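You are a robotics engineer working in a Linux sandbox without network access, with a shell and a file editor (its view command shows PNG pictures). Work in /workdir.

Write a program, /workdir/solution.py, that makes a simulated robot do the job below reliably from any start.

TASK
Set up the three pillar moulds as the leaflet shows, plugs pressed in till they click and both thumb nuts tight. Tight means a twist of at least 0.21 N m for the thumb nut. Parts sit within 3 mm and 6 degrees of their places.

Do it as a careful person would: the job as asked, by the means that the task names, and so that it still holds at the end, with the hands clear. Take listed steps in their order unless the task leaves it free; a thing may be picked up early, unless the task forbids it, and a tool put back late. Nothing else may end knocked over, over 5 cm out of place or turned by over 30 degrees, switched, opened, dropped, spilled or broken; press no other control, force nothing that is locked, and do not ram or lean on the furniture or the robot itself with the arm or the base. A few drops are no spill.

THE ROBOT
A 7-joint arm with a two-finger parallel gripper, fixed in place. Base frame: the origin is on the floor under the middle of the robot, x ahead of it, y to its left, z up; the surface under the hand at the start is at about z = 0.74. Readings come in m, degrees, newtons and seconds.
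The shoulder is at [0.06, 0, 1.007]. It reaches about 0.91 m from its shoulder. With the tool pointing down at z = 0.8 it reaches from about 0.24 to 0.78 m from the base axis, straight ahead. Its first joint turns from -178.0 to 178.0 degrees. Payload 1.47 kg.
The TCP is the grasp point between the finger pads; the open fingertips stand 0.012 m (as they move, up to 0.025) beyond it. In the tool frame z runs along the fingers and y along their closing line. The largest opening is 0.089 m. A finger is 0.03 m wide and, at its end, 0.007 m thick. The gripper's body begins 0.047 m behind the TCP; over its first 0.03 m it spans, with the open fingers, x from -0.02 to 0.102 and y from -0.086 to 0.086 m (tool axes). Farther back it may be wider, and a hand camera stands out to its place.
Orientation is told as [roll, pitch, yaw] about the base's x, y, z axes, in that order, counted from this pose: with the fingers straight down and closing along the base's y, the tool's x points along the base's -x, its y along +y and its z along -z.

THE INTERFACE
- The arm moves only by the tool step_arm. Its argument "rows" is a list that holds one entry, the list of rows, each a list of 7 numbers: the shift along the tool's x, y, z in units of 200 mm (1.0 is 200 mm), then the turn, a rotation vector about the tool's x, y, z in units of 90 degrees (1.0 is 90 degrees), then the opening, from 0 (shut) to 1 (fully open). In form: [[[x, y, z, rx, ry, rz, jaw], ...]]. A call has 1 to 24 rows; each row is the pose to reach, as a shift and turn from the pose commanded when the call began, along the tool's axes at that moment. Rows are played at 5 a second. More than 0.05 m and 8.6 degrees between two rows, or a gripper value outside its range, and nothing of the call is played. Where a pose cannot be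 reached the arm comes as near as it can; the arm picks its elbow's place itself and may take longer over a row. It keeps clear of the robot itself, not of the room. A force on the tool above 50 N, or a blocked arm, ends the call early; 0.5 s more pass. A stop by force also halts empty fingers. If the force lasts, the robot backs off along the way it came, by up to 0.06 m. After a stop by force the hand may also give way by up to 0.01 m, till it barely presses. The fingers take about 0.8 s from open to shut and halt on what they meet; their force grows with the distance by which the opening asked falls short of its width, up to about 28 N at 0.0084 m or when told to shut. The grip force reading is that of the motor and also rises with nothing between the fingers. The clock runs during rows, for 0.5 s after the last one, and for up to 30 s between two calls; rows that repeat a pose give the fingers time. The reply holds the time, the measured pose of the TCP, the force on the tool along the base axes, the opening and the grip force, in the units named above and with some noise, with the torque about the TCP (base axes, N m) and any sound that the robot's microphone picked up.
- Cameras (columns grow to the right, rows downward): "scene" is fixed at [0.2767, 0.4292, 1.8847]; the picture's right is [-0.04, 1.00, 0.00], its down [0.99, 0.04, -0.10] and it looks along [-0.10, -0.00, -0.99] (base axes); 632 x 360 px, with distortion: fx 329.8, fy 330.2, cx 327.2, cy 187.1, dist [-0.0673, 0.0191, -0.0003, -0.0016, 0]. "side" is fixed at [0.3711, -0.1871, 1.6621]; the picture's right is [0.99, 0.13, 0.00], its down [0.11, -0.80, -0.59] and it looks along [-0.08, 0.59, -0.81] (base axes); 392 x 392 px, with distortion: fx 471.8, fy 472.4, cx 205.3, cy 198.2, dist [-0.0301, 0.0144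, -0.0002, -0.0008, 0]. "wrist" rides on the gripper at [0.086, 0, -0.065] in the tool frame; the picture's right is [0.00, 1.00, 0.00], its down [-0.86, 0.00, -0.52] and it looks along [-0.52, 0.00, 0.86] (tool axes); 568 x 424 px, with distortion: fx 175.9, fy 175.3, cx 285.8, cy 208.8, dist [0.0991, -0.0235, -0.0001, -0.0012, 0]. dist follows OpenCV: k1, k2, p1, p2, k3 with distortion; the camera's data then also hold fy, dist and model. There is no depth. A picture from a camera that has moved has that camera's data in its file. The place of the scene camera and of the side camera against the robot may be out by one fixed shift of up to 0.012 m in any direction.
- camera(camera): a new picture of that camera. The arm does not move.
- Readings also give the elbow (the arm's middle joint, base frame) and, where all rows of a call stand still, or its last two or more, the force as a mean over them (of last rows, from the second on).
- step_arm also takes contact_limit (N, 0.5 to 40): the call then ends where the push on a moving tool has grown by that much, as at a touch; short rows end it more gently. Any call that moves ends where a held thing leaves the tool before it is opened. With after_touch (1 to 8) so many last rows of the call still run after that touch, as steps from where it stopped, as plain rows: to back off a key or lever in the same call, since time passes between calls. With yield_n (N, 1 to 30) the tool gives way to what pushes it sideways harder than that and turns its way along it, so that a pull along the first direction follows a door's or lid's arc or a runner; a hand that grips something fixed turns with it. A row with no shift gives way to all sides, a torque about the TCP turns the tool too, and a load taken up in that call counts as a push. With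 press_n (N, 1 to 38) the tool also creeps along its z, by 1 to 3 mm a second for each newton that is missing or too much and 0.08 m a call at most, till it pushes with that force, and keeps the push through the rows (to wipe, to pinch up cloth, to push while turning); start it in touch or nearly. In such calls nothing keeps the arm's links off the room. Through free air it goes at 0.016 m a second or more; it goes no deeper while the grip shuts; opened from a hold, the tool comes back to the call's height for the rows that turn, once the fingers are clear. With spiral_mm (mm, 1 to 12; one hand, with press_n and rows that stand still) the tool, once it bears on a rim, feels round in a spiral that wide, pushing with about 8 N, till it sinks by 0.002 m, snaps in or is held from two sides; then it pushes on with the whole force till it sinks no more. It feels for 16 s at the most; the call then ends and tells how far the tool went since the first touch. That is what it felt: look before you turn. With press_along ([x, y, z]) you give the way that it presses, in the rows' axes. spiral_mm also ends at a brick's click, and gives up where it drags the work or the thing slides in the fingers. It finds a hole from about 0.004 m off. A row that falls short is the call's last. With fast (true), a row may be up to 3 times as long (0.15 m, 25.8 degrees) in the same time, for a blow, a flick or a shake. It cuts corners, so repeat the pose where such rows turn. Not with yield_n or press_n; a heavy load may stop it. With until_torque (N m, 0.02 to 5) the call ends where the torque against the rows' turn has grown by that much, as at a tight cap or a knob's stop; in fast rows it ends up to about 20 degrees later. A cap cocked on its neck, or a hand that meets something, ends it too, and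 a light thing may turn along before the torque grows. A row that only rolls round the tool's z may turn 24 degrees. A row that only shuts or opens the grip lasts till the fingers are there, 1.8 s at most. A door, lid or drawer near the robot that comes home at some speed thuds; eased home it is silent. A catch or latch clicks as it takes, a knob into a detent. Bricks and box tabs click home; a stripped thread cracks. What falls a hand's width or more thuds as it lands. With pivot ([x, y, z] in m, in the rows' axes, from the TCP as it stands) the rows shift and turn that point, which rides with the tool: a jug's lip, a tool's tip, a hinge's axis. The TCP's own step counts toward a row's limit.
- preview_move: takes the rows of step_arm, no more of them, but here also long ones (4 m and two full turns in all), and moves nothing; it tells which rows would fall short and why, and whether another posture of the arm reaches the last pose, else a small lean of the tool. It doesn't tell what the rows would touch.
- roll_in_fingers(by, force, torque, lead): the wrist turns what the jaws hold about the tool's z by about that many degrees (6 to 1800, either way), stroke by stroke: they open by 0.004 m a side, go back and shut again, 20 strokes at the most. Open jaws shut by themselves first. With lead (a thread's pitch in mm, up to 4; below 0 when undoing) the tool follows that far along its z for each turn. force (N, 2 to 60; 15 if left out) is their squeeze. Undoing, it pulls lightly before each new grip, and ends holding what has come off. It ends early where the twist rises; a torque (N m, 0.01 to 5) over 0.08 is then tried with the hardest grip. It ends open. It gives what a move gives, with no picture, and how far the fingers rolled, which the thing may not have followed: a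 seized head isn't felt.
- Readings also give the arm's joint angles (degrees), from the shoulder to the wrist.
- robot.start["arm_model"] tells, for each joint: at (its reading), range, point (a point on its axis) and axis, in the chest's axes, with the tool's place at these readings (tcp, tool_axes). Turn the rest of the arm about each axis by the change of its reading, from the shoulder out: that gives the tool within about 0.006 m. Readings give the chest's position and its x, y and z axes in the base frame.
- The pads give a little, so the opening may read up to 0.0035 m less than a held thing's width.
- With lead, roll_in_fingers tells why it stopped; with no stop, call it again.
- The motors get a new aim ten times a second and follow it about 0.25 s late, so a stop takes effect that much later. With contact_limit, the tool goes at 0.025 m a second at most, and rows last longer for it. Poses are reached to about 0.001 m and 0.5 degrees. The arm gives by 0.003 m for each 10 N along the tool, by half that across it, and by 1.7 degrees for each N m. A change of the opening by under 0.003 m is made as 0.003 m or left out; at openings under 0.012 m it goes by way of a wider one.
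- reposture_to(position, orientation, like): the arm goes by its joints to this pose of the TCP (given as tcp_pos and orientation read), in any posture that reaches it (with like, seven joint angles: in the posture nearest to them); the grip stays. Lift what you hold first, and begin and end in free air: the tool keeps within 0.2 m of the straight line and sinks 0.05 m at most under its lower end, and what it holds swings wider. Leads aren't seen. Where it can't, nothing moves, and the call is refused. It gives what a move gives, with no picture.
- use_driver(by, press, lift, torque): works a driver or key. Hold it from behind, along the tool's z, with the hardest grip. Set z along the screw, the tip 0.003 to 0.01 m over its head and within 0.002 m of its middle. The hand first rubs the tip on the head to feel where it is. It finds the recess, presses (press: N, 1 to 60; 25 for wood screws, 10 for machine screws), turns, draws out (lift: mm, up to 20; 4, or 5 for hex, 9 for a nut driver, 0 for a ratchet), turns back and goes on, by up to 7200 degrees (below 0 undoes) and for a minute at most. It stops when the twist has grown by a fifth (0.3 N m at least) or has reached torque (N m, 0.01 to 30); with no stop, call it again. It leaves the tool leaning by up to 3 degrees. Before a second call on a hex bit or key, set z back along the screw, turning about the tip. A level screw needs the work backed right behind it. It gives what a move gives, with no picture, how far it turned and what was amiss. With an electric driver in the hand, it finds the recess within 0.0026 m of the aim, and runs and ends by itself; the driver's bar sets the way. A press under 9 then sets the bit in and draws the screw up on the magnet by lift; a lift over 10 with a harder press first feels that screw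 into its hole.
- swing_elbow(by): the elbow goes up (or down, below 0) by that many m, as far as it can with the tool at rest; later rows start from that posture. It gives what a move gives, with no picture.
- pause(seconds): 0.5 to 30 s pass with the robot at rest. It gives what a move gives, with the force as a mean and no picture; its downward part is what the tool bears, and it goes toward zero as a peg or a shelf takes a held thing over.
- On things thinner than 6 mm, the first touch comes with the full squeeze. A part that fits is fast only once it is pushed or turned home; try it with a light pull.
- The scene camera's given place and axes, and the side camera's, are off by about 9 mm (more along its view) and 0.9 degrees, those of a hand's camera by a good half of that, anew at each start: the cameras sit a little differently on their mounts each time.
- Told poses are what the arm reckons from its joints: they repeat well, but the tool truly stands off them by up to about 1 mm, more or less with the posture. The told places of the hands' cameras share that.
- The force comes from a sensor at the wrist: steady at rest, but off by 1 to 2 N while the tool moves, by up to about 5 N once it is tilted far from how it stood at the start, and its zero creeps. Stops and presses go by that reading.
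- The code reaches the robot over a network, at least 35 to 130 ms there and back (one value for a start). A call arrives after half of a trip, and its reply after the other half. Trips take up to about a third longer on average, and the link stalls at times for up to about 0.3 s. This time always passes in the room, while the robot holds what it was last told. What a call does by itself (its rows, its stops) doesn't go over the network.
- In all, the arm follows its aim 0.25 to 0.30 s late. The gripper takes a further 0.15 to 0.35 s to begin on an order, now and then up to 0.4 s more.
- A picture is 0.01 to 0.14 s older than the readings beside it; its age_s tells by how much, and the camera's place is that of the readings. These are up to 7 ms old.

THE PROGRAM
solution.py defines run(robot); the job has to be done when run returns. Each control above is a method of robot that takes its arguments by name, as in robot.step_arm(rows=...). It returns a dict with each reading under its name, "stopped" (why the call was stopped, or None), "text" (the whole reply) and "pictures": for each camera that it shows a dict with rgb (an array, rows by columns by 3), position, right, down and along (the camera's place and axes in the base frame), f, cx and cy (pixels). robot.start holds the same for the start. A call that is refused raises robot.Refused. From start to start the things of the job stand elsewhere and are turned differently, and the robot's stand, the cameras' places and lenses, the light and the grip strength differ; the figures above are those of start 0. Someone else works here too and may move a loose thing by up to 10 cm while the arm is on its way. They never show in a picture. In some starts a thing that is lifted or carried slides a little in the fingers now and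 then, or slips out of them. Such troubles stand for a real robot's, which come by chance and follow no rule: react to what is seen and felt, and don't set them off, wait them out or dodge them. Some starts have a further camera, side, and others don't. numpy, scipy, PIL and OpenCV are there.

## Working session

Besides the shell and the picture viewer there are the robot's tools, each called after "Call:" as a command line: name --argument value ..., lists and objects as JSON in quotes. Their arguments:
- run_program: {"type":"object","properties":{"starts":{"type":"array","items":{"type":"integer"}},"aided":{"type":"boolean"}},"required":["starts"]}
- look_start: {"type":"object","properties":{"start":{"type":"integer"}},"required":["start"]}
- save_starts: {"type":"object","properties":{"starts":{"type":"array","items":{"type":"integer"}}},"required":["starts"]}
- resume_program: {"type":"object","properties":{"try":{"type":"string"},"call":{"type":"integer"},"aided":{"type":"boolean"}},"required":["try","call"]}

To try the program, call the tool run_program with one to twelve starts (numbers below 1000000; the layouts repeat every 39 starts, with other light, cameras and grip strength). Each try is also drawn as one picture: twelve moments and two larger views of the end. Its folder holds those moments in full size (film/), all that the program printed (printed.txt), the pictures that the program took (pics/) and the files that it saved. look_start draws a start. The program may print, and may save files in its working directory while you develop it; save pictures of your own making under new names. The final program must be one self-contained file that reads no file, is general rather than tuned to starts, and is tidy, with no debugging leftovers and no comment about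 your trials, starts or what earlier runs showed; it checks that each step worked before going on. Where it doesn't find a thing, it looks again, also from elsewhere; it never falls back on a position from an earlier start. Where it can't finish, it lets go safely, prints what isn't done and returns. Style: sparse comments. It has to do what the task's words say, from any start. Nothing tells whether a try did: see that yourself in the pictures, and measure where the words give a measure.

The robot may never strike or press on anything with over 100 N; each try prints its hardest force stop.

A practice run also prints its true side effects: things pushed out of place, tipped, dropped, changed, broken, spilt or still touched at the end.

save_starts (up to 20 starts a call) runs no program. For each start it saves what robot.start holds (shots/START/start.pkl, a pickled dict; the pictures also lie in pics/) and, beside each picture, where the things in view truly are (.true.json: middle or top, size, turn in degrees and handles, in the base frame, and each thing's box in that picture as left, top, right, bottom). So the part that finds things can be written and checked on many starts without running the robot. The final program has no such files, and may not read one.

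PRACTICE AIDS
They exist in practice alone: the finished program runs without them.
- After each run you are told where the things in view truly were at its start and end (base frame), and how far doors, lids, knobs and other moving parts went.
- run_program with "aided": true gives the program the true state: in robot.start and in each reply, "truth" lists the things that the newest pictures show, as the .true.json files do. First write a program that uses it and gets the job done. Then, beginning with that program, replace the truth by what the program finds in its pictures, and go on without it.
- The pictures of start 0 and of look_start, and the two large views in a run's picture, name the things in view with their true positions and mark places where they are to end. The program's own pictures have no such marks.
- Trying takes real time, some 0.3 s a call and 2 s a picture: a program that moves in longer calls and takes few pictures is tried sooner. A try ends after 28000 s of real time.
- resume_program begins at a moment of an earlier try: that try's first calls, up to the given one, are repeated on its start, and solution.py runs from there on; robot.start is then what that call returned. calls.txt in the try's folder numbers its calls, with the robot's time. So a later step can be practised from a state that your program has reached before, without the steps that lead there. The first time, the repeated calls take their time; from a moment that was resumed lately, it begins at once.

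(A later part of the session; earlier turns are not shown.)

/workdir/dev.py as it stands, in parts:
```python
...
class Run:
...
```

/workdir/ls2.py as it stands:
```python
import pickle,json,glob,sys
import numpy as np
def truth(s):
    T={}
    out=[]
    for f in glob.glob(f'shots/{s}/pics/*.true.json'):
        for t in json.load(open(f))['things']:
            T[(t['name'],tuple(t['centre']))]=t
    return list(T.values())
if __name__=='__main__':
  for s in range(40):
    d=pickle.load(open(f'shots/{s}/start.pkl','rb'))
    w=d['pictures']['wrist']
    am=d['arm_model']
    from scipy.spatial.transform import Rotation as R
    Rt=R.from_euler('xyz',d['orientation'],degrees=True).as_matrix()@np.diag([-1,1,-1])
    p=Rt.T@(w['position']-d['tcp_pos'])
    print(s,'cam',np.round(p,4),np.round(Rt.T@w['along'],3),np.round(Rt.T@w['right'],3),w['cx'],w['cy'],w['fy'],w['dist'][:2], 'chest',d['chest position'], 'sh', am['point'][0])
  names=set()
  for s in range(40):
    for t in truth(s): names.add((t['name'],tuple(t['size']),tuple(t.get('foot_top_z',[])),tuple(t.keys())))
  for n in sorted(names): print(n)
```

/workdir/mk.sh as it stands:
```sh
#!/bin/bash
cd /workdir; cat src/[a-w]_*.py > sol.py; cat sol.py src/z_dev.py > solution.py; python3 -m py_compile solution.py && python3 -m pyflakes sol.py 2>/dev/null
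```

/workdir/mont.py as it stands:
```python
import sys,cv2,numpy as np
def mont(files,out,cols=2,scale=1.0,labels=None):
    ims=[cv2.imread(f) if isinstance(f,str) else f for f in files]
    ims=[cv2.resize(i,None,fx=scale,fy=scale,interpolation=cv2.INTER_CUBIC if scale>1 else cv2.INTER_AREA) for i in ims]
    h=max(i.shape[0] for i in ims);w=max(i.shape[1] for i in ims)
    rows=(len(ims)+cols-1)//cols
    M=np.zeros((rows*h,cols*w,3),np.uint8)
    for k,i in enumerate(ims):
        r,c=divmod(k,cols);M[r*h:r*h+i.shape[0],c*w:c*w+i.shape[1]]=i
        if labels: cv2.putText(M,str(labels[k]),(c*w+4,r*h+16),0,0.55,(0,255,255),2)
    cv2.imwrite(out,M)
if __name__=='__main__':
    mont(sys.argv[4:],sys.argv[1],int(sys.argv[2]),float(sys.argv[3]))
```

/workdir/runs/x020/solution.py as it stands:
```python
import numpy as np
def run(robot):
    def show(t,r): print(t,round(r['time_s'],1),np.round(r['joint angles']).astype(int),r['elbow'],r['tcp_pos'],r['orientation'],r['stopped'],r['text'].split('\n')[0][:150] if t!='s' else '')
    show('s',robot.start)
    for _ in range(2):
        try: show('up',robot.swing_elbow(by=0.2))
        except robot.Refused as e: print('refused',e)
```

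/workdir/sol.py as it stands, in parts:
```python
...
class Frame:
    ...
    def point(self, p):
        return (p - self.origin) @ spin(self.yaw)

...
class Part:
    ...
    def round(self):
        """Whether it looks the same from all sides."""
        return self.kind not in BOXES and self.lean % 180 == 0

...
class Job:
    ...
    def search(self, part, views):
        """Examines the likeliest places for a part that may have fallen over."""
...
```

Call:
run_program --starts '[247,248,249,250,251,252,253,254,255,256,257,258]' --aided true

```text
start 247: the program ran to its end; ended at 927 s after 312 calls; force stops 0; side effects: none; picture: runs/038_start247/film.png
truly, at the start (base frame, m): slim mould tube middle [0.52, 0.587, 0.78], turned 84.0 degrees; wick pin middle [0.577, -0.09, 0.806], turned 83.0 degrees; medium mould tube middle [0.577, 0.447, 0.78], turned -148.0 degrees; wick pin middle [0.572, -0.13, 0.806], turned 83.0 degrees; wide mould tube middle [0.481, 0.4, 0.78], turned 94.0 degrees; wick pin middle [0.567, -0.169, 0.806], turned 83.0 degrees; wick bar middle [0.474, -0.17, 0.747], turned 80.0 degrees; mould plug middle [0.489, 0.488, 0.752], turned 10.0 degrees; mould plug middle [0.697, 0.346, 0.752], turned 15.0 degrees; mould plug middle [0.468, 0.323, 0.752], turned 15.0 degrees; thumb nut middle [0.562, -0.269, 0.747], turned 135.0 degrees; thumb nut middle [0.638, -0.239, 0.747], turned 125.0 degrees
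truly, at the end (base frame, m): slim mould tube middle [0.535, 0.217, 0.805], turned 99.0 degrees; wick pin middle [0.535, 0.088, 0.819], turned 81.0 degrees; medium mould tube middle [0.535, 0.155, 0.805], turned -129.0 degrees; wick pin middle [0.535, 0.155, 0.819], turned 78.0 degrees; wide mould tube middle [0.535, 0.089, 0.805], turned 94.0 degrees; wick pin middle [0.535, 0.216, 0.819], turned 97.0 degrees; wick bar middle [0.535, 0.15, 0.852], turned -90.0 degrees; mould plug middle [0.535, 0.216, 0.765], turned 50.0 degrees; mould plug middle [0.535, 0.155, 0.765], turned 5.0 degrees; mould plug middle [0.535, 0.088, 0.765], turned -115.0 degrees; thumb nut middle [0.535, 0.262, 0.867], turned 25.0 degrees; thumb nut middle [0.535, 0.038, 0.866], turned -129.0 degrees; mould leaflet middle [0.685, 0.036, 0.89], turned -88.0 degrees
Done.
t 928 cpu 65

start 248: the program ran to its end; ended at 1188 s after 426 calls; force stops 0; side effects: none; picture: runs/038_start248/film.png
truly, at the start (base frame, m): slim mould tube middle [0.14, 0.699, 0.78], turned -153.0 degrees; wick pin middle [0.496, 0.184, 0.806], turned 112.0 degrees; medium mould tube middle [0.054, 0.556, 0.78], turned 59.0 degrees; wick pin middle [0.511, 0.147, 0.806], turned 112.0 degrees; wide mould tube middle [0.206, 0.604, 0.78], turned -167.0 degrees; wick pin middle [0.526, 0.11, 0.806], turned 112.0 degrees; wick bar middle [0.453, 0.061, 0.747], turned -43.0 degrees; mould plug middle [0.028, 0.485, 0.752], turned 174.0 degrees; mould plug middle [0.111, 0.35, 0.752], turned 64.0 degrees; mould plug middle [0.144, 0.504, 0.752], turned 2.0 degrees; thumb nut middle [0.613, 0.066, 0.747], turned -130.0 degrees; thumb nut middle [0.416, 0.304, 0.747], turned 82.0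 degrees
truly, at the end (base frame, m): slim mould tube middle [0.226, 0.39, 0.805], turned 142.0 degrees; wick pin middle [0.226, 0.389, 0.819], turned 109.0 degrees; medium mould tube middle [0.269, 0.346, 0.805], turned 0.0 degrees; wick pin middle [0.316, 0.298, 0.819], turned 112.0 degrees; wide mould tube middle [0.316, 0.299, 0.805], turned 132.0 degrees; wick pin middle [0.27, 0.347, 0.819], turned 94.0 degrees; wick bar middle [0.273, 0.342, 0.852], turned -45.0 degrees; mould plug middle [0.226, 0.39, 0.765], turned -158.0 degrees; mould plug middle [0.269, 0.346, 0.765], turned 44.0 degrees; mould plug middle [0.316, 0.299, 0.765], turned -104.0 degrees; thumb nut middle [0.193, 0.422, 0.867], turned 107.0 degrees; thumb nut middle [0.351, 0.264, 0.866], turned -91.0 degrees; mould leaflet middle [0.43, 0.411, 0.89], turned -44.0 degrees
Setback: stopped in row 9: the held thing left the tool; the commanded pose is now the measured one.
Setback: stopped in row 4: the held thing left the tool; the commanded pose is now the measured one.
Done.
t 1188 cpu 123

start 249: the program ran to its end; ended at 1086 s after 396 calls; force stops 0; side effects: none; picture: runs/038_start249/film.png
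truly, at the start (base frame, m): slim mould tube middle [0.498, 0.39, 0.78], turned 54.0 degrees; wick pin middle [0.405, -0.2, 0.806], turned 111.0 degrees; medium mould tube middle [0.447, 0.135, 0.78], turned 47.0 degrees; wick pin middle [0.419, -0.237, 0.806], turned 111.0 degrees; wide mould tube middle [0.352, 0.475, 0.78], turned -112.0 degrees; wick pin middle [0.433, -0.275, 0.806], turned 111.0 degrees; wick bar middle [0.309, -0.142, 0.747], turned -78.0 degrees; mould plug middle [0.321, 0.329, 0.752], turned 60.0 degrees; mould plug middle [0.438, 0.257, 0.752], turned -168.0 degrees; mould plug middle [0.354, 0.218, 0.752], turned -67.0 degrees; thumb nut middle [0.521, -0.238, 0.747], turned -127.0 degrees; thumb nut middle [0.398, -0.438, 0.747], turned -155.0 degrees; mould leaflet middle [0.544, 0.05, 0.89], turned -90.0 degrees
truly, at the end (base frame, m): slim mould tube middle [0.385, 0.116, 0.805], turned 59.0 degrees; wick pin middle [0.385, -0.013, 0.819], turned 114.0 degrees; medium mould tube middle [0.385, 0.056, 0.805], turned -13.0 degrees; wick pin middle [0.386, 0.054, 0.819], turned 116.0 degrees; wide mould tube middle [0.385, -0.012, 0.805], turned -125.0 degrees; wick pin middle [0.386, 0.115, 0.819], turned 102.0 degrees; wick bar middle [0.386, 0.049, 0.852], turned -90.0 degrees; mould plug middle [0.385, 0.116, 0.765], turned 78.0 degrees; mould plug middle [0.385, 0.055, 0.765], turned 169.0 degrees; mould plug middle [0.385, -0.012, 0.765], turned -170.0 degrees; thumb nut middle [0.385, -0.062, 0.866], turned -41.0 degrees; thumb nut middle [0.385, 0.162, 0.867], turned 137.0 degrees; mould leaflet middle [0.544, 0.05, 0.89], turned -90.0 degrees
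Setback: the blue plug is not where it was.
Done.
t 1086 cpu 83

start 250: the program ran to its end; ended at 1030 s after 355 calls; force stops 0; side effects: none; picture: runs/038_start250/film.png
truly, at the start (base frame, m): slim mould tube middle [0.467, 0.538, 0.78], turned -19.0 degrees; wick pin middle [0.399, -0.108, 0.806], turned 80.0 degrees; medium mould tube middle [0.419, 0.304, 0.78], turned -36.0 degrees; wick pin middle [0.392, -0.148, 0.806], turned 80.0 degrees; wide mould tube middle [0.477, 0.455, 0.78], turned 16.0 degrees; wick pin middle [0.385, -0.187, 0.806], turned 80.0 degrees; wick bar middle [0.416, -0.37, 0.747], turned -4.0 degrees; mould plug middle [0.336, 0.268, 0.752], turned -174.0 degrees; mould plug middle [0.331, 0.533, 0.752], turned -104.0 degrees; mould plug middle [0.319, 0.021, 0.752], turned -24.0 degrees; thumb nut middle [0.443, -0.019, 0.747], turned 95.0 degrees; thumb nut middle [0.452, -0.298, 0.747], turned -19.0 degrees; pin block middle [0.393, -0.147, 0.76], turned -100.0 degrees; mould leaflet middle [0.53, 0.067, 0.89], turned -88.0 degrees
truly, at the end (base frame, m): slim mould tube middle [0.385, 0.166, 0.805], turned -15.0 degrees; wick pin middle [0.385, 0.038, 0.819], turned 83.0 degrees; medium mould tube middle [0.385, 0.105, 0.805], turned -56.0 degrees; wick pin middle [0.385, 0.105, 0.819], turned 81.0 degrees; wide mould tube middle [0.385, 0.038, 0.805], turned 16.0 degrees; wick pin middle [0.385, 0.165, 0.819], turned 81.0 degrees; wick bar middle [0.386, 0.1, 0.852], turned -90.0 degrees; mould plug middle [0.385, 0.166, 0.765], turned -172.0 degrees; mould plug middle [0.385, 0.105, 0.765], turned -144.0 degrees; mould plug middle [0.385, 0.038, 0.765], turned -99.0 degrees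; thumb nut middle [0.385, 0.212, 0.867], turned 171.0 degrees; thumb nut middle [0.385, -0.012, 0.866], turned 42.0 degrees; mould leaflet middle [0.53, 0.067, 0.89], turned -88.0 degrees; pin block middle [0.391, -0.147, 0.76], turned -100.0 degrees
Setback: the red plug is not where it was.
Done.
t 1030 cpu 80

start 251: the program ran to its end; ended at 1097 s after 377 calls; force stops 0; side effects: none; picture: runs/038_start251/film.png
truly, at the start (base frame, m): slim mould tube middle [0.641, 0.008, 0.78], turned 164.0 degrees; wick pin middle [0.626, -0.347, 0.806], turned 95.0 degrees; medium mould tube middle [0.649, 0.28, 0.78], turned -49.0 degrees; wick pin middle [0.629, -0.386, 0.806], turned 95.0 degrees; wide mould tube middle [0.603, 0.196, 0.78], turned 21.0 degrees; wick pin middle [0.633, -0.426, 0.806], turned 95.0 degrees; wick bar middle [0.525, -0.48, 0.747], turned -99.0 degrees; mould plug middle [0.531, 0.067, 0.752], turned -134.0 degrees; mould plug middle [0.518, 0.212, 0.752], turned -105.0 degrees; mould plug middle [0.714, 0.139, 0.752], turned 78.0 degrees; thumb nut middle [0.726, -0.424, 0.747], turned 107.0 degrees; thumb nut middle [0.705, -0.555, 0.747], turned -149.0 degrees; mould leaflet middle [0.746, -0.148, 0.89], turned -90.0 degrees
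truly, at the end (base frame, m): slim mould tube middle [0.585, -0.083, 0.805], turned 175.0 degrees; wick pin middle [0.585, -0.085, 0.819], turned 99.0 degrees; medium mould tube middle [0.585, -0.144, 0.805], turned -89.0 degrees; wick pin middle [0.585, -0.146, 0.819], turned 80.0 degrees; wide mould tube middle [0.585, -0.211, 0.805], turned 50.0 degrees; wick pin middle [0.585, -0.212, 0.819], turned 81.0 degrees; wick bar middle [0.586, -0.151, 0.852], turned -90.0 degrees; mould plug middle [0.585, -0.084, 0.765], turned -63.0 degrees; mould plug middle [0.585, -0.145, 0.765], turned -147.0 degrees; mould plug middle [0.585, -0.212, 0.765], turned -53.0 degrees; thumb nut middle [0.585, -0.262, 0.866], turned -148.0 degrees; thumb nut middle [0.585, -0.038, 0.867], turned 148.0 degrees
Done.
t 1097 cpu 122

start 252: the program ran to its end; ended at 1380 s after 472 calls; force stops 0; side effects: none; picture: runs/038_start252/film.png
truly, at the start (base frame, m): slim mould tube middle [0.028, 0.719, 0.78], turned -65.0 degrees; wick pin middle [0.499, 0.231, 0.806], turned 132.0 degrees; medium mould tube middle [0.187, 0.629, 0.78], turned -51.0 degrees; wick pin middle [0.526, 0.201, 0.806], turned 132.0 degrees; wide mould tube middle [0.054, 0.603, 0.78], turned 157.0 degrees; wick pin middle [0.553, 0.172, 0.806], turned 132.0 degrees; wick bar middle [0.579, 0.026, 0.747], turned -34.0 degrees; mould plug middle [0.182, 0.532, 0.752], turned 7.0 degrees; mould plug middle [0.113, 0.48, 0.752], turned 26.0 degrees; mould plug middle [0.211, 0.345, 0.752], turned -20.0 degrees; thumb nut middle [0.613, 0.101, 0.747], turned -18.0 degrees; thumb nut middle [0.449, 0.167, 0.747], turned 123.0 degrees; mould leaflet middle [0.423, 0.452,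 0.89], turned -45.0 degrees
truly, at the end (base frame, m): slim mould tube middle [0.261, 0.426, 0.805], turned -52.0 degrees; wick pin middle [0.352, 0.333, 0.819], turned 126.0 degrees; medium mould tube middle [0.304, 0.382, 0.805], turned -55.0 degrees; wick pin middle [0.304, 0.382, 0.819], turned 113.0 degrees; wide mould tube middle [0.351, 0.335, 0.805], turned 162.0 degrees; wick pin middle [0.262, 0.424, 0.819], turned 119.0 degrees; wick bar middle [0.308, 0.378, 0.852], turned -45.0 degrees; mould plug middle [0.261, 0.425, 0.765], turned 86.0 degrees; mould plug middle [0.304, 0.382, 0.765], turned 21.0 degrees; mould plug middle [0.351, 0.334, 0.765], turned -109.0 degrees; thumb nut middle [0.387, 0.299, 0.866], turned 64.0 degrees; thumb nut middle [0.228, 0.457, 0.867], turned -48.0 degrees; mould leaflet middle [0.423, 0.452, 0.89], turned -45.0 degrees
Setback: the yellow plug is not where it was.
Done.
t 1380 cpu 116

start 253: the program ran to its end; ended at 1025 s after 354 calls; force stops 0; side effects: none; picture: runs/038_start253/film.png
truly, at the start (base frame, m): slim mould tube middle [0.134, 0.423, 0.78], turned 61.0 degrees; wick pin middle [0.461, 0.255, 0.806], turned 138.0 degrees; medium mould tube middle [0.065, 0.662, 0.78], turned 26.0 degrees; wick pin middle [0.49, 0.228, 0.806], turned 138.0 degrees; wide mould tube middle [0.132, 0.58, 0.78], turned 153.0 degrees; wick pin middle [0.52, 0.201, 0.806], turned 138.0 degrees; wick bar middle [0.495, 0.094, 0.747], turned -45.0 degrees; mould plug middle [0.007, 0.595, 0.752], turned -129.0 degrees; mould plug middle [-0.035, 0.678, 0.752], turned -90.0 degrees; mould plug middle [0.25, 0.34, 0.752], turned -138.0 degrees; thumb nut middle [0.579, 0.263,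 0.747], turned 178.0 degrees; thumb nut middle [0.346, 0.194, 0.747], turned 5.0 degrees; mould leaflet middle [0.351, 0.524, 0.89], turned -51.0 degrees; pin block middle [0.491, 0.229, 0.76], turned -42.0 degrees
truly, at the end (base frame, m): slim mould tube middle [0.261, 0.425, 0.805], turned 77.0 degrees; wick pin middle [0.353, 0.334, 0.819], turned 139.0 degrees; medium mould tube middle [0.304, 0.381, 0.805], turned 42.0 degrees; wick pin middle [0.305, 0.382, 0.819], turned 147.0 degrees; wide mould tube middle [0.351, 0.335, 0.805], turned 104.0 degrees; wick pin middle [0.262, 0.425, 0.819], turned 148.0 degrees; wick bar middle [0.309, 0.378, 0.852], turned -45.0 degrees; mould plug middle [0.261, 0.425, 0.765], turned -100.0 degrees; mould plug middle [0.304, 0.382, 0.765], turned -96.0 degrees; mould plug middle [0.351, 0.334, 0.765], turned 147.0 degrees; thumb nut middle [0.387, 0.299, 0.866], turned -45.0 degrees; thumb nut middle [0.228, 0.457, 0.867], turned -145.0 degrees; mould leaflet middle [0.351, 0.524, 0.89], turned -51.0 degrees
Setback: the wide tube is not where it was.
Done.
t 1025 cpu 66

start 254: the program ran to its end; ended at 1189 s after 428 calls; force stops 0; side effects: none; picture: runs/038_start254/film.png
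truly, at the start (base frame, m): slim mould tube middle [0.854, -0.17, 0.78], turned -179.0 degrees; wick pin middle [0.304, -0.535, 0.806], turned 55.0 degrees; medium mould tube middle [0.727, -0.006, 0.78], turned -100.0 degrees; wick pin middle [0.281, -0.567, 0.806], turned 55.0 degrees; wide mould tube middle [0.809, -0.053, 0.78], turned 117.0 degrees; wick pin middle [0.258, -0.6, 0.806], turned 55.0 degrees; wick bar middle [0.225, -0.499, 0.747], turned -136.0 degrees; mould plug middle [0.781, -0.214, 0.752], turned -120.0 degrees; mould plug middle [0.587, -0.168, 0.752], turned -124.0 degrees; mould plug middle [0.699, -0.119, 0.752], turned -17.0 degrees; thumb nut middle [0.221, -0.693, 0.747], turned -63.0 degrees; thumb nut middle [0.399, -0.613, 0.747], turned 40.0 degrees; mould leaflet middle [0.581, -0.405, 0.89], turned -130.0 degrees; pin block middle [0.282, -0.567, 0.76], turned -125.0 degrees
truly, at the end (base frame, m): slim mould tube middle [0.531, -0.296, 0.805], turned 162.0 degrees; wick pin middle [0.441, -0.386, 0.819], turned 53.0 degrees; medium mould tube middle [0.488, -0.339, 0.805], turned -90.0 degrees; wick pin middle [0.488, -0.339, 0.819], turned 54.0 degrees; wide mould tube middle [0.44, -0.387, 0.805], turned 167.0 degrees; wick pin middle [0.531, -0.296, 0.819], turned 55.0 degrees; wick bar middle [0.485, -0.343, 0.852], turned -135.0 degrees; mould plug middle [0.531, -0.296, 0.765], turned -125.0 degrees; mould plug middle [0.488, -0.34, 0.765], turned -92.0 degrees; mould plug middle [0.44, -0.387, 0.765], turned -123.0 degrees; thumb nut middle [0.563, -0.264, 0.867], turned -102.0 degrees; thumb nut middle [0.405, -0.422, 0.866], turned -175.0 degrees; mould leaflet middle [0.581, -0.405, 0.89], turned -130.0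 degrees
Done.
t 1189 cpu 90

start 255: the program ran to its end; ended at 1025 s after 368 calls; force stops 0; side effects: none; picture: runs/038_start255/film.png
truly, at the start (base frame, m): slim mould tube middle [0.163, 0.793, 0.78], turned -85.0 degrees; wick pin middle [0.532, 0.245, 0.806], turned 126.0 degrees; medium mould tube middle [0.289, 0.542, 0.78], turned 64.0 degrees; wick pin middle [0.555, 0.213, 0.806], turned 126.0 degrees; wide mould tube middle [0.18, 0.544, 0.78], turned -157.0 degrees; wick pin middle [0.579, 0.18, 0.806], turned 126.0 degrees; wick bar middle [0.555, 0.096, 0.747], turned -41.0 degrees; mould plug middle [0.198, 0.719, 0.752], turned -178.0 degrees; mould plug middle [0.225, 0.628, 0.752], turned 85.0 degrees; mould plug middle [0.307, 0.348, 0.752], turned 148.0 degrees; thumb nut middle [0.4, 0.254, 0.747], turned 161.0 degrees; thumb nut middle [0.699, 0.157, 0.747], turned 178.0 degrees; mould leaflet middle [0.494, 0.481, 0.89], turned -46.0 degrees
truly, at the end (base frame, m): slim mould tube middle [0.332, 0.424, 0.805], turned -165.0 degrees; wick pin middle [0.423, 0.335, 0.819], turned 126.0 degrees; medium mould tube middle [0.374, 0.382, 0.805], turned 61.0 degrees; wick pin middle [0.375, 0.382, 0.819], turned 126.0 degrees; wide mould tube middle [0.422, 0.335, 0.805], turned -142.0 degrees; wick pin middle [0.332, 0.426, 0.819], turned 125.0 degrees; wick bar middle [0.378, 0.379, 0.852], turned -45.0 degrees; mould plug middle [0.332, 0.425, 0.765], turned -129.0 degrees; mould plug middle [0.375, 0.382, 0.765], turned 67.0 degrees; mould plug middle [0.422, 0.334, 0.765], turned 68.0 degrees; thumb nut middle [0.458, 0.299, 0.866], turned -33.0 degrees; thumb nut middle [0.299, 0.457, 0.867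], turned 59.0 degrees; mould leaflet middle [0.494, 0.481, 0.89], turned -46.0 degrees
Setback: stopped in row 10: the held thing left the tool; the commanded pose is now the measured one.
Done.
t 1024 cpu 78

start 256: the program ran to its end; ended at 962 s after 354 calls; force stops 0; side effects: none; picture: runs/038_start256/film.png
truly, at the start (base frame, m): slim mould tube middle [0.322, 0.513, 0.78], turned 71.0 degrees; wick pin middle [0.545, 0.222, 0.806], turned 153.0 degrees; medium mould tube middle [0.307, 0.359, 0.78], turned 8.0 degrees; wick pin middle [0.58, 0.203, 0.806], turned 153.0 degrees; wide mould tube middle [0.182, 0.746, 0.78], turned -43.0 degrees; wick pin middle [0.616, 0.185, 0.806], turned 153.0 degrees; wick bar middle [0.531, 0.115, 0.747], turned -48.0 degrees; mould plug middle [0.182, 0.502, 0.752], turned -97.0 degrees; mould plug middle [0.039, 0.708, 0.752], turned 11.0 degrees; mould plug middle [0.139, 0.601, 0.752], turned 118.0 degrees; thumb nut middle [0.471, 0.245, 0.747], turned -157.0 degrees; thumb nut middle [0.722, 0.227, 0.747], turned 98.0 degrees; mould leaflet middle [0.448, 0.525, 0.89], turned -44.0 degrees
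truly, at the end (base frame, m): slim mould tube middle [0.296, 0.461, 0.805], turned 11.0 degrees; wick pin middle [0.387, 0.369, 0.819], turned 152.0 degrees; medium mould tube middle [0.34, 0.418, 0.805], turned 8.0 degrees; wick pin middle [0.34, 0.417, 0.819], turned 152.0 degrees; wide mould tube middle [0.387, 0.37, 0.805], turned 16.0 degrees; wick pin middle [0.298, 0.46, 0.819], turned 152.0 degrees; wick bar middle [0.343, 0.413, 0.852], turned -45.0 degrees; mould plug middle [0.296, 0.46, 0.765], turned -53.0 degrees; mould plug middle [0.339, 0.417, 0.765], turned 20.0 degrees; mould plug middle [0.387, 0.37, 0.765], turned 14.0 degrees; thumb nut middle [0.264, 0.493, 0.867], turned 77.0 degrees; thumb nut middle [0.422, 0.334, 0.866], turned -136.0 degrees; mould leaflet middle [0.448, 0.525, 0.89], turned -44.0 degrees
Done.
t 962 cpu 56

start 257: the program ran to its end; ended at 1072 s after 391 calls; force stops 0; side effects: none; picture: runs/038_start257/film.png
truly, at the start (base frame, m): slim mould tube middle [0.511, 0.321, 0.78], turned 22.0 degrees; wick pin middle [0.521, -0.139, 0.806], turned 84.0 degrees; medium mould tube middle [0.417, 0.136, 0.78], turned 36.0 degrees; wick pin middle [0.517, -0.179, 0.806], turned 84.0 degrees; wide mould tube middle [0.623, 0.492, 0.78], turned 3.0 degrees; wick pin middle [0.512, -0.219, 0.806], turned 84.0 degrees; wick bar middle [0.433, -0.04, 0.747], turned -81.0 degrees; mould plug middle [0.433, 0.414, 0.752], turned 75.0 degrees; mould plug middle [0.611, 0.39, 0.752], turned 13.0 degrees; mould plug middle [0.491, 0.528, 0.752], turned -112.0 degrees; thumb nut middle [0.571, -0.331, 0.747], turned 82.0 degrees; thumb nut middle [0.65, -0.16, 0.747], turned -109.0 degrees
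truly, at the end (base frame, m): slim mould tube middle [0.485, 0.166, 0.805], turned 47.0 degrees; wick pin middle [0.485, 0.037, 0.819], turned 80.0 degrees; medium mould tube middle [0.485, 0.105, 0.805], turned 30.0 degrees; wick pin middle [0.485, 0.104, 0.819], turned 81.0 degrees; wide mould tube middle [0.485, 0.039, 0.805], turned 64.0 degrees; wick pin middle [0.486, 0.166, 0.819], turned 71.0 degrees; wick bar middle [0.485, 0.1, 0.852], turned -90.0 degrees; mould plug middle [0.485, 0.166, 0.765], turned 100.0 degrees; mould plug middle [0.485, 0.105, 0.765], turned -13.0 degrees; mould plug middle [0.485, 0.038, 0.764], turned 126.0 degrees; thumb nut middle [0.485, 0.212, 0.867], turned -126.0 degrees; thumb nut middle [0.485, -0.012, 0.866], turned 80.0 degrees; mould leaflet middle [0.629, 0.096, 0.89], turned -93.0 degrees
Setback: the red plug is not where it was.
Setback: stopped in row 5: the held thing left the tool; the commanded pose is now the measured one.
Done.
t 1072 cpu 87

start 258: the program ran to its end; ended at 977 s after 348 calls; force stops 0; side effects: none; picture: runs/038_start258/film.png
truly, at the start (base frame, m): slim mould tube middle [0.449, 0.339, 0.78], turned 28.0 degrees; wick pin middle [0.375, -0.301, 0.806], turned 95.0 degrees; medium mould tube middle [0.538, 0.216, 0.78], turned -45.0 degrees; wick pin middle [0.378, -0.341, 0.806], turned 95.0 degrees; wide mould tube middle [0.358, 0.372, 0.78], turned 62.0 degrees; wick pin middle [0.382, -0.381, 0.806], turned 95.0 degrees; wick bar middle [0.315, -0.325, 0.747], turned -88.0 degrees; mould plug middle [0.441, 0.01, 0.752], turned 117.0 degrees; mould plug middle [0.425, 0.138, 0.752], turned -25.0 degrees; mould plug middle [0.349, 0.239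, 0.752], turned -133.0 degrees; thumb nut middle [0.451, -0.302, 0.747], turned -174.0 degrees; thumb nut middle [0.442, -0.457, 0.747], turned -17.0 degrees; pin block middle [0.379, -0.34, 0.76], turned -85.0 degrees; mould leaflet middle [0.532, -0.072, 0.89], turned -90.0 degrees
truly, at the end (base frame, m): slim mould tube middle [0.385, 0.016, 0.805], turned 38.0 degrees; wick pin middle [0.386, -0.113, 0.819], turned 99.0 degrees; medium mould tube middle [0.385, -0.045, 0.805], turned -106.0 degrees; wick pin middle [0.385, -0.045, 0.819], turned 98.0 degrees; wide mould tube middle [0.385, -0.112, 0.805], turned 57.0 degrees; wick pin middle [0.385, 0.016, 0.819], turned 99.0 degrees; wick bar middle [0.386, -0.051, 0.852], turned -90.0 degrees; mould plug middle [0.385, 0.016, 0.765], turned 1.0 degrees; mould plug middle [0.385, -0.045, 0.765], turned -55.0 degrees; mould plug middle [0.385, -0.112, 0.765], turned 117.0 degrees; thumb nut middle [0.385, 0.062, 0.867], turned 59.0 degrees; thumb nut middle [0.385, -0.162, 0.866], turned 40.0 degrees; mould leaflet middle [0.532, -0.072, 0.89], turned -90.0 degrees
Done.
t 977 cpu 79
```

```bash
cd /workdir; cat > t36.py <<'E'
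from dev import *
import collections
D=collections.defaultdict(list)
for f in sorted(glob.glob('runs/03[378]_start*/log.pkl')):
    n=f.split('/')[1]
    if 'Done.' not in open(f'runs/{n}/printed.txt').read(): continue
    R=Run(n); last={}
    for k in sorted(R.cams)[-3:]:
        for t in R.cams[k][4].get('truth',[]):
            if 'centre' not in t: continue
            c=R.frame.point(np.array(t['centre'])*1000); kind=t['name'].split()[-1]
            if kind not in S.STEPS or abs(c[1])>8 or abs(c[0])>120: continue
            xs={'nut':S.POST_X,'bar':[0]}.get(kind,S.SOCKET_X); x=min(xs,key=lambda x:abs(x-c[0]))
            if kind=='pin' and c[2]>85: continue
            last[kind,x]=(np.hypot(c[0]-x,c[1]),c[2],t['tilt'])
    for (kind,x),v in last.items(): D[kind].append(v)
for k,v in D.items(): v=np.array(v); print(k,len(v),'off mean %.1f max %.1f'%(v[:,0].mean(),v[:,0].max()),'z',v[:,1].min().round(1),v[:,1].max().round(1),'tilt max',v[:,2].max())
E
python3 t36.py; python3 t16.py 038 | cut -c1-120; python3 - <<'E'
import re
L=open('/workdir/runs/038_start252/trace.txt').read().split('\n'); t=0
for l in L:
    m=re.search(r'#\d+ t(\d+)',l)
    if m: t=int(m[1])
    if re.search(r'> (transfer|tighten|take_stock)',l): print(t,l.strip()[:60],end=' | ')
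E
```

```text
tube 102 off mean 0.7 max 2.2 z 65.0 65.0 tilt max 0.0
pin 102 off mean 1.0 max 2.5 z 79.0 79.0 tilt max 1.0
bar 34 off mean 1.0 max 2.1 z 112.0 112.0 tilt max 0.0
plug 102 off mean 0.7 max 1.4 z 24.0 25.0 tilt max 0.0
nut 68 off mean 0.7 max 1.4 z 126.0 127.0 tilt max 0.0
038_start248 72 plug [-164.  -66.   68.  109.    0.] -> [('[-35.  -0.  12.]', 0)]
038_start248 112 plug [-162.  -66.   65.  115.   -0.] -> [('[-30.   2.  12.]', 0)]
038_start255 103 tube [-132.  -49.  117.  117.    0.] -> [('[-46.  -7.  40.]', 0)]
038_start257 167 bar [174. -67.  77.   9.   0.] -> []
30 > take_stock [7] | 56 > transfer M(red plug[-209.6  -66.1    0.     0. ] y130 turn | 86 > transfer M(yellow plug[-197.    19.9    0.     0. ] y120 t | 119 > take_stock [7] | 426 > transfer M(blue plug[-44.2 -92.8   0.    0. ] y110 turn0 s | 466 > transfer M(yellow plug[-292.6   38.1    0.     0. ] y80 tu | 504 > transfer M(medium tube[-261.8   91.3    0.     0. ] y125 t | 536 > transfer M(wide tube[-337.5  -21.1    0.     0. ] y135 tur | 567 > transfer M(slim tube[-438.    42.9    0.     0. ] y140 tur | 618 > transfer M(bar[441.1 -57.3   0.   11.4] y11 turn0 slant0 c | 670 > transfer M(nut[249.6 -48.7   0.    0. ] y125 turn0 slant0  | 840 > transfer M(nut[411.7  20.5   0.    0. ] y55 turn0 slant0 c | 1025 > tighten nut*[112.    0.  120.1 177.5] | 1091 > tighten nut*[-112.     0.   120.1  204.9] | 1143 > tighten nut*[112.    0.  119.  177.5] | 1225 > transfer M(pin[319.9  26.2   8.    0. ] y0 turn0 slant0 c2 | 1276 > transfer M(pin[280.3  28.1   8.    0. ] y0 turn0 slant0 c2 | 1334 > transfer M(pin[240.4  30.1   8.    0. ] y0 turn0 slant0 c2 | 
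```

```bash
cd /workdir && ./mk.sh; cp sol.py solution.py; grep -c Spy solution.py; wc -l solution.py; python -c "import ast;ast.parse(open('solution.py').read())"; grep -n "truth\|open(\|pickle\|imwrite" solution.py | head
```

```text
0
1793 solution.py
```

```bash
cd /workdir && sed -n 1,420p solution.py
```

```text
"""Sets up three pillar moulds: plugs, tubes, wick bar, thumb nuts, wick pins.

Lengths are in mm and angles in degrees. Places are in the bench frame: its origin lies on
the table under the middle of the mould base, x runs along the base, y away from the robot.
A hand pose is (x, y, z, yaw, tilt): the camera side of the hand faces yaw, and the fingers
lean that way by tilt.
"""
import collections
import contextlib
import functools
import heapq
import itertools
import re
from dataclasses import dataclass, field, replace

import cv2
import numpy as np
from scipy.spatial.transform import Rotation

TABLE_Z = 740.0
FULL_OPEN = 88.8
UP = np.array([0.0, 0.0, 1.0])


class Trouble(Exception):
    """A step did not go as planned."""


class NoWay(Trouble):
    """The hand has no clear way to a pose."""


def wrap(angle):
    return (angle + 180.0) % 360.0 - 180.0


def heading(yaw):
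    a = np.radians(yaw)
    return np.stack([np.cos(a), np.sin(a), np.zeros_like(a)], -1)


def bearing(v):
    return np.degrees(np.arctan2(v[..., 1], v[..., 0]))


def norm(v):
    return np.linalg.norm(v, axis=-1)


def dot(a, b):
    return (a * b).sum(-1)


def unit(v):
    return v / (norm(v)[..., None] + 1e-12)


def across(v, axis):
    """The direction of v, seen along an axis."""
    return unit(v - dot(v, axis)[..., None] * axis)


def spin(yaw):
    return np.stack([heading(yaw), heading(yaw + 90.0), UP], -1)


def tool_axes(pose):
    pose = np.asarray(pose, float)
    ahead, tilt = heading(pose[..., 3]), np.radians(pose[..., 4:5])
    x = np.cos(tilt) * ahead + np.sin(tilt) * UP
    z = np.sin(tilt) * ahead - np.cos(tilt) * UP
    return np.stack([x, np.cross(z, x), z], -1)


def raised(pose, by):
    return np.asarray(pose, float) + [0, 0, by, 0, 0]


@dataclass
class Frame:
    """The bench frame, as seen from the robot's base."""
    origin: np.ndarray
    yaw: float

    def point(self, p):
        return (p - self.origin) @ spin(self.yaw)

    def axes(self, axes):
        return spin(self.yaw).T @ axes


# ---------------------------------------------------------------- the hand's shape

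CAMERA_IN_TOOL = np.array([85.0, 0.0, -66.0])


def tip_reach(opening):
    """How far the fingertips stand beyond the TCP."""
    return np.sqrt(55.0 ** 2 - (opening / 2 - 9) ** 2) - 29.9


def block_points(near, far, spacing=5.0):
    """Surface points of a block between two rectangles, each (x0, x1, y0, y1, z)."""
    near, far = np.array(near, float), np.array(far, float)
    sizes = (max(near[1] - near[0], far[1] - far[0]), max(near[3] - near[2], far[3] - far[2]),
             abs(far - near).max())
    a, b, c = np.meshgrid(*(np.linspace(0, 1, int(size / spacing) + 2) for size in sizes))
    shell = (a % 1 == 0) | (b % 1 == 0) | (c % 1 == 0)
    a, b, cut = a[shell], b[shell], near + c[shell][:, None] * (far - near)
    return np.stack([cut[:, 0] + a * (cut[:, 1] - cut[:, 0]),
                     cut[:, 2] + b * (cut[:, 3] - cut[:, 2]), cut[:, 4]], 1)


@functools.lru_cache(None)
def hand_pieces(opening):
    """Convex pieces of the hand, as points in the tool frame."""
    tip, gap = tip_reach(opening), opening / 2
    elbow_y = np.interp(opening, [0, 40, 89], [53, 70, 86])
    elbow_z = np.interp(opening, [0, 40, 89], [-40, -51, -70])
    pad, knuckle = (-15.5, 15.5, gap, gap + 7), (-15.5, 15.5, gap, gap + 13)
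    elbow = (-15.5, 15.5, min(gap, 25), elbow_y)
    finger = [block_points((*pad, tip), (*pad, tip - 12)),
              block_points((*knuckle, tip - 12), (*knuckle, tip - 38)),
              block_points((*knuckle, tip - 38), (*elbow, elbow_z + 6), 6),
              block_points((*elbow, elbow_z + 6), (-15.5, 15.5, 25, 50, -100), 8)]
    pieces = finger + [piece * [1, -1, 1] for piece in finger] + [
        block_points((-23, 23, -51, 51, -47), (-38, 38, -51, 51, -100), 6),
        block_points((-38, 38, -51, 51, -100), (-40, 40, -56, 51, -175), 10),
        block_points((-40, 40, -40, 40, -175), (-45, 45, -45, 45, -300), 16),
        block_points((-56, -33, -19, 19, -80), (-56, -33, -19, 19, -120), 6)]
    for piece in pieces:
        chamfer = max(76, elbow_y + 7) - abs(piece[:, 1])
        piece[:, 0] = np.clip(piece[:, 0], -chamfer, chamfer)
    camera = block_points((-13, 13, -13, 13, 1), (-13, 13, -13, 13, -25))
    return pieces + [CAMERA_IN_TOOL + camera @ Rotation.from_euler("y", -31, degrees=True).as_matrix().T,
                     block_points((70, 98, -12, 12, -88), (30, 60, -12, 12, -130), 8)]


# ---------------------------------------------------------------- the arm

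@dataclass
class Posture:
    head: np.ndarray            # where the hand's axis passes the wrist
    wrist: np.ndarray
    elbow: np.ndarray
    slack: np.ndarray           # how far the wrist stays from the outer and the inner end of its reach
    roll: np.ndarray            # the last three joints; the wrist flips over where it is not bent
    bend: np.ndarray
    twist: np.ndarray

    @property
    def leeway(self):
        return np.min([self.slack - 4, 100 - abs(self.roll), self.bend - 13, 172 - abs(self.twist)], 0)

    @property
    def strain(self):
        cost = (0.4 * np.maximum(0, 30 - self.slack) + 0.3 * np.maximum(0, abs(self.roll) - 25)
                + np.maximum(0, 25 - self.bend) + 0.3 * np.maximum(0, abs(self.twist) - 135) + 0.01 * abs(self.twist))
        return np.where(self.leeway > 4, cost, np.inf)


class Arm:
    def __init__(self, robot):
        self.robot = robot
        self.reply = robot.start
        self.frame = Frame(np.array([0.0, 0.0, TABLE_Z]), 0.0)
        self.opening = FULL_OPEN
        model = robot.start["arm_model"]
        joints = np.array(model["point"]) * 1000
        chest = np.array(robot.start["chest position"]) * 1000
        self.shoulder_in_base = chest + joints[0] @ np.array(robot.start["chest axes"])
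        self.upper_arm, self.forearm = norm(joints[3] - joints[1]), norm(joints[4] - joints[3])
        self.crook = np.arccos(abs(unit(joints[4] - joints[3]) @ model["axis"][4]))
        to_tcp = np.array(model["tcp"]) * 1000 - joints[4]
        self.hand_length = abs(to_tcp @ np.array(model["axis"][6]))
        self.wrist_link = np.sqrt(to_tcp @ to_tcp - self.hand_length ** 2)

    @property
    def shoulder(self):
        return self.frame.point(self.shoulder_in_base)

    @property
    def tcp(self):
        return self.frame.point(np.array(self.reply["tcp_pos"]) * 1000)

    @property
    def axes(self):
        turn = Rotation.from_euler("xyz", self.reply["orientation"], degrees=True)
        return self.frame.axes(turn.as_matrix() @ np.diag([-1.0, 1.0, -1.0]))

    @property
    def pose(self):
        axes = self.axes
        return np.array([*self.tcp, bearing(axes[:, 1]) + 90, np.degrees(np.arcsin(axes[2, 0]))])

    @property
    def width(self):
        return self.reply["grip_width"] * 1000

    @property
    def home(self):
        """An easy pose, high up between the robot and the mould base."""
        azimuth = bearing(-self.shoulder)
        return np.array([*(self.shoulder + 300 * heading(azimuth))[:2], 400, azimuth, 0])

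    @property
    def wound(self):
        joints = np.abs(self.reply["joint angles"])
        return joints[0] > 150 or joints[2] > 75 or joints[4] > 100

    def posture(self, poses):
        """How the arm stands at these poses with its elbow on top."""
        poses = np.asarray(poses, float)
        x, y, z = np.moveaxis(tool_axes(poses), -1, 0)
        head = poses[..., :3] - self.hand_length * z
        along = unit(head - self.shoulder)
        for _ in range(4):
            wrist = head - self.wrist_link * across(along, z)
            out, distance = unit(wrist - self.shoulder), norm(wrist - self.shoulder)[..., None]
            down = across(-UP, out)
            dip = np.arccos(np.clip((distance ** 2 + self.forearm ** 2 - self.upper_arm ** 2) / (2 * distance * self.forearm), -1, 1))
            along = np.cos(dip + self.crook) * out + np.sin(dip + self.crook) * down
        side = np.cross(out, down)
        return Posture(head, wrist, elbow=wrist - self.forearm * (np.cos(dip) * out + np.sin(dip) * down),
                       slack=np.minimum(self.upper_arm + self.forearm - distance, distance - 110)[..., 0],
                       roll=np.degrees(np.arctan2(dot(z, side), dot(z, np.cross(side, along)))),
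                       bend=np.degrees(np.arccos(np.clip(dot(z, along), -1, 1))),
                       twist=np.degrees(np.arctan2(dot(along, y), dot(along, x))))

    def line(self, start, goal, step=45.0, turn=8.0):
        """Poses from start to goal, turning the way that the last joint allows."""
        start, goal = np.array(start, float), np.array(goal, float)
        change = goal - start
        change[3] = wrap(change[3])
        if abs(change[3]) > 6:
            swing = wrap(bearing(goal[:3] - self.shoulder) - bearing(start[:3] - self.shoulder))
            first, last = self.posture([start, goal]).twist
            change[3] += 360 * round((swing + last - first - change[3]) / 360)
        count = int(max(norm(change[:3]) / step, norm(change[3:]) / turn)) + 1
        return start + np.arange(1, count + 1)[:, None] / count * change

    def play(self, poses, **options):
        """One call of rows, counted from the measured pose. Tells whether it ran through."""
        tcp, axes = self.tcp, self.axes
        rows = [[*((pose[:3] - tcp) @ axes / 200),
                 *(Rotation.from_matrix(axes.T @ tool_axes(pose)).as_rotvec(degrees=True) / 90),
                 np.clip(self.opening / FULL_OPEN, 0, 1)] for pose in poses]
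        self.reply = self.robot.step_arm(rows=[np.array(rows).tolist()], **options)
        return not self.reply["stopped"] and not any("out of reach" in key for key in self.reply)

    def follow(self, poses):
        poses = list(poses)
        while poses:
            batch, poses = poses[:23], poses[23:]
            if not self.play(batch + batch[-1:]):
                raise Trouble(self.reply["stopped"] or "a pose is out of reach")

    def move(self, goal, step=45.0):
        self.follow(self.line(self.pose, goal, step))

    def struggle(self, goal):
        """Goes as near to goal as the arm's posture lets it."""
        for _ in self.line(self.pose, goal, 30):
            self.play(self.line(self.pose, goal, 30)[:1])
            if self.reply["stopped"]:
                raise Trouble(self.reply["stopped"])

    def grip(self, opening):
        self.opening = min(opening, FULL_OPEN)
        self.reply = self.robot.step_arm(rows=[[[0, 0, 0, 0, 0, 0, self.opening / FULL_OPEN]]])

    def touch(self, goal, force=3.0, step=2.0):
        """Goes gently towards goal till something is in the way. Returns the height left."""
        step = max(step, norm(goal[:3] - self.tcp) / 22)
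        self.play(self.line(self.pose, goal, step), contact_limit=force)
        if "left the tool" in (self.reply["stopped"] or ""):
            raise Trouble(self.reply["stopped"])
        return self.tcp[2] - goal[2]

    def press(self, force, rows=2, **options):
        self.play([self.pose] * rows, press_n=force, press_along=(-UP @ self.axes).tolist(), **options)

    def roll(self, by, force, torque, lead):
        self.reply = self.robot.roll_in_fingers(by=float(by), force=force, torque=torque, lead=lead)
        self.opening = self.width
        return abs(self.reply["fingers rolled"])

    def lift_elbow(self):
        if abs(self.reply["joint angles"][2]) > 20:
            with contextlib.suppress(self.robot.Refused):
                self.reply = self.robot.swing_elbow(by=0.2)

    def unwind(self, pose):
        """Goes to pose with the elbow up and the arm in one upright plane."""
        place = self.frame.origin + spin(self.frame.yaw) @ pose[:3]
        axes = spin(self.frame.yaw) @ tool_axes(pose) @ np.diag([-1.0, 1.0, -1.0])
        posture = np.array([bearing(place - self.shoulder_in_base), -10, 0, 110, 0, 80, -self.posture(pose).twist])
        for share in (0.5, 1):
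            like = share * posture + (1 - share) * np.array(self.reply["joint angles"])
            with contextlib.suppress(self.robot.Refused):
                self.reply = self.robot.reposture_to(
                    position=(place / 1000).tolist(), like=like.tolist(),
                    orientation=Rotation.from_matrix(axes).as_euler("xyz", degrees=True).tolist())

    def picture(self, camera="wrist"):
        return self.robot.camera(camera=camera)["pictures"][camera]


# ---------------------------------------------------------------- pictures

class View:
    """A picture and the place of its camera in the bench frame."""

    def __init__(self, picture):
        self.lens = picture
        self.image = cv2.GaussianBlur(picture["rgb"].astype(np.float32), (0, 0), 0.6) / 200
        self.told_position = np.array(picture["position"]) * 1000
        u, _, vt = np.linalg.svd(np.stack([picture["right"], picture["down"], picture["along"]], 1))
        self.told_axes = u @ vt
        self.free = np.ones(self.image.shape[:2], np.float32)

    def locate(self, frame, mount=np.zeros(6)):
        """mount: how the camera sits off its told place, in mm and mrad."""
        self.position = frame.point(self.told_position + self.told_axes @ mount[:3])
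        self.axes = frame.axes(self.told_axes @ Rotation.from_rotvec(mount[3:] / 1000).as_matrix())
        return self

    def project(self, points):
        local = (points - self.position) @ self.axes
        depth = np.maximum(local[..., 2], 1.0)
        x, y = local[..., 0] / depth, local[..., 1] / depth
        k1, k2, p1, p2, k3 = self.lens["dist"]
        r2 = np.minimum(x * x + y * y, 4.5)
        gain = 1 + r2 * (k1 + r2 * (k2 + r2 * k3))
        column = x * gain + 2 * p1 * x * y + p2 * (r2 + 2 * x * x)
        row = y * gain + p1 * (r2 + 2 * y * y) + 2 * p2 * x * y
        return np.stack([self.lens["f"] * column + self.lens["cx"],
                         self.lens["fy"] * row + self.lens["cy"]], -1) - 0.5

    def sample(self, pixels, image=None):
        image = self.image if image is None else image
        grid = np.clip(pixels, -99, 9999).astype(np.float32).reshape(len(pixels), -1, 2)
        values = cv2.remap(image, grid[..., 0], grid[..., 1], cv2.INTER_LINEAR)
        return values.reshape(pixels.shape[:-1] + image.shape[2:])

    def colours(self, points):
        """The colours at these points, and whether the points are in view."""
        pixels = self.project(points)
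        return self.sample(pixels), self.sample(pixels, self.free) > 0.99

    def hide(self, points, margin=3):
        """Marks what lies behind a convex thing as unseen."""
        points = points[(points - self.position) @ self.axes[:, 2] > 12]
        if len(points) > 2:
            hull = cv2.convexHull(np.int32(self.project(points)))
            cv2.fillConvexPoly(self.free, hull, 0)
            cv2.polylines(self.free, [hull], True, 0, 2 * margin)

    def hide_hand(self, tcp, axes, opening, margin=3):
        for piece in hand_pieces(round(opening))[:9]:
            self.hide(tcp + piece @ axes.T, margin)

    def balance(self):
        """Scales the colours so that the table is white."""
        rgb, seen = self.colours(plane_grid(np.arange(-470, 470, 6), np.arange(-105, 195, 6), 0))
        if seen.sum() > 20:
            rgb = rgb[seen]
            brightness = rgb.mean(1)
            low, high = np.percentile(brightness, [55, 85])
            self.image /= np.median(rgb[(brightness >= low) & (brightness <= high)], axis=0)


def plane_grid(xs, ys, z):
    x, y = np.meshgrid(xs, ys)
    return np.stack([x, y, np.full(x.shape, z)], -1).astype(float)


# An outline is an array of rows: point, tangent, outward direction, tint. The tint weighs the
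# colours so that they are higher inside than outside; rows with no tint don't count, and
# shiny ones take an edge of either kind.

DARK = np.array([-1, -1, -1]) / 3
SHINY = -DARK


def circle(centre, radius, tint=DARK, count=32):
    outward = heading(np.arange(count) * 360.0 / count)
    return np.hstack([centre + radius * outward, np.cross(UP, outward), outward, np.tile(tint, (count, 1))])


def segment(a, b, outward, tint=DARK, count=8):
    a, b = np.array(a, float), np.array(b, float)
    return np.hstack([np.linspace(a, b, count), np.tile([*unit(b - a), *outward, *tint], (count, 1))])


def flanks(eye, low, high, radius, tint=DARK):
    """The two sides of an upright rod, as seen from eye."""
    aside = np.degrees(np.arccos(min(radius / norm((eye - low)[:2]), 1.0)))
    return np.vstack([segment(low + radius * out, high + radius * out, out, tint, int(norm(high - low) / 5) + 2)
                      for out in heading(bearing(eye - low) + np.array([-aside, aside]))])


def only(outline, rows):
    outline[:, 9:] *= np.reshape(rows, (-1, 1))
    return outline


def far_side(eye, outline):
    return only(outline, dot(unit(eye - outline[:, :3]), outline[:, 6:9]) < -0.15)


def silhouette(eye, stack, tints):
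    """The outer edge of a stack of cylinders round the z axis, each (radius, bottom, top)."""
    parts = []
    for (radius, low, high), tint in zip(stack, tints):
        parts += [circle(z * UP, radius, tint) for z in (low, high) if radius > 3]
        parts.append(flanks(eye, (low + 2) * UP, (high - 2) * UP, radius, tint))
    outline = np.vstack(parts)
    rays = outline[:, :3] + 0.3 * outline[:, 6:9] - eye
    for radius, *ends in stack:
```

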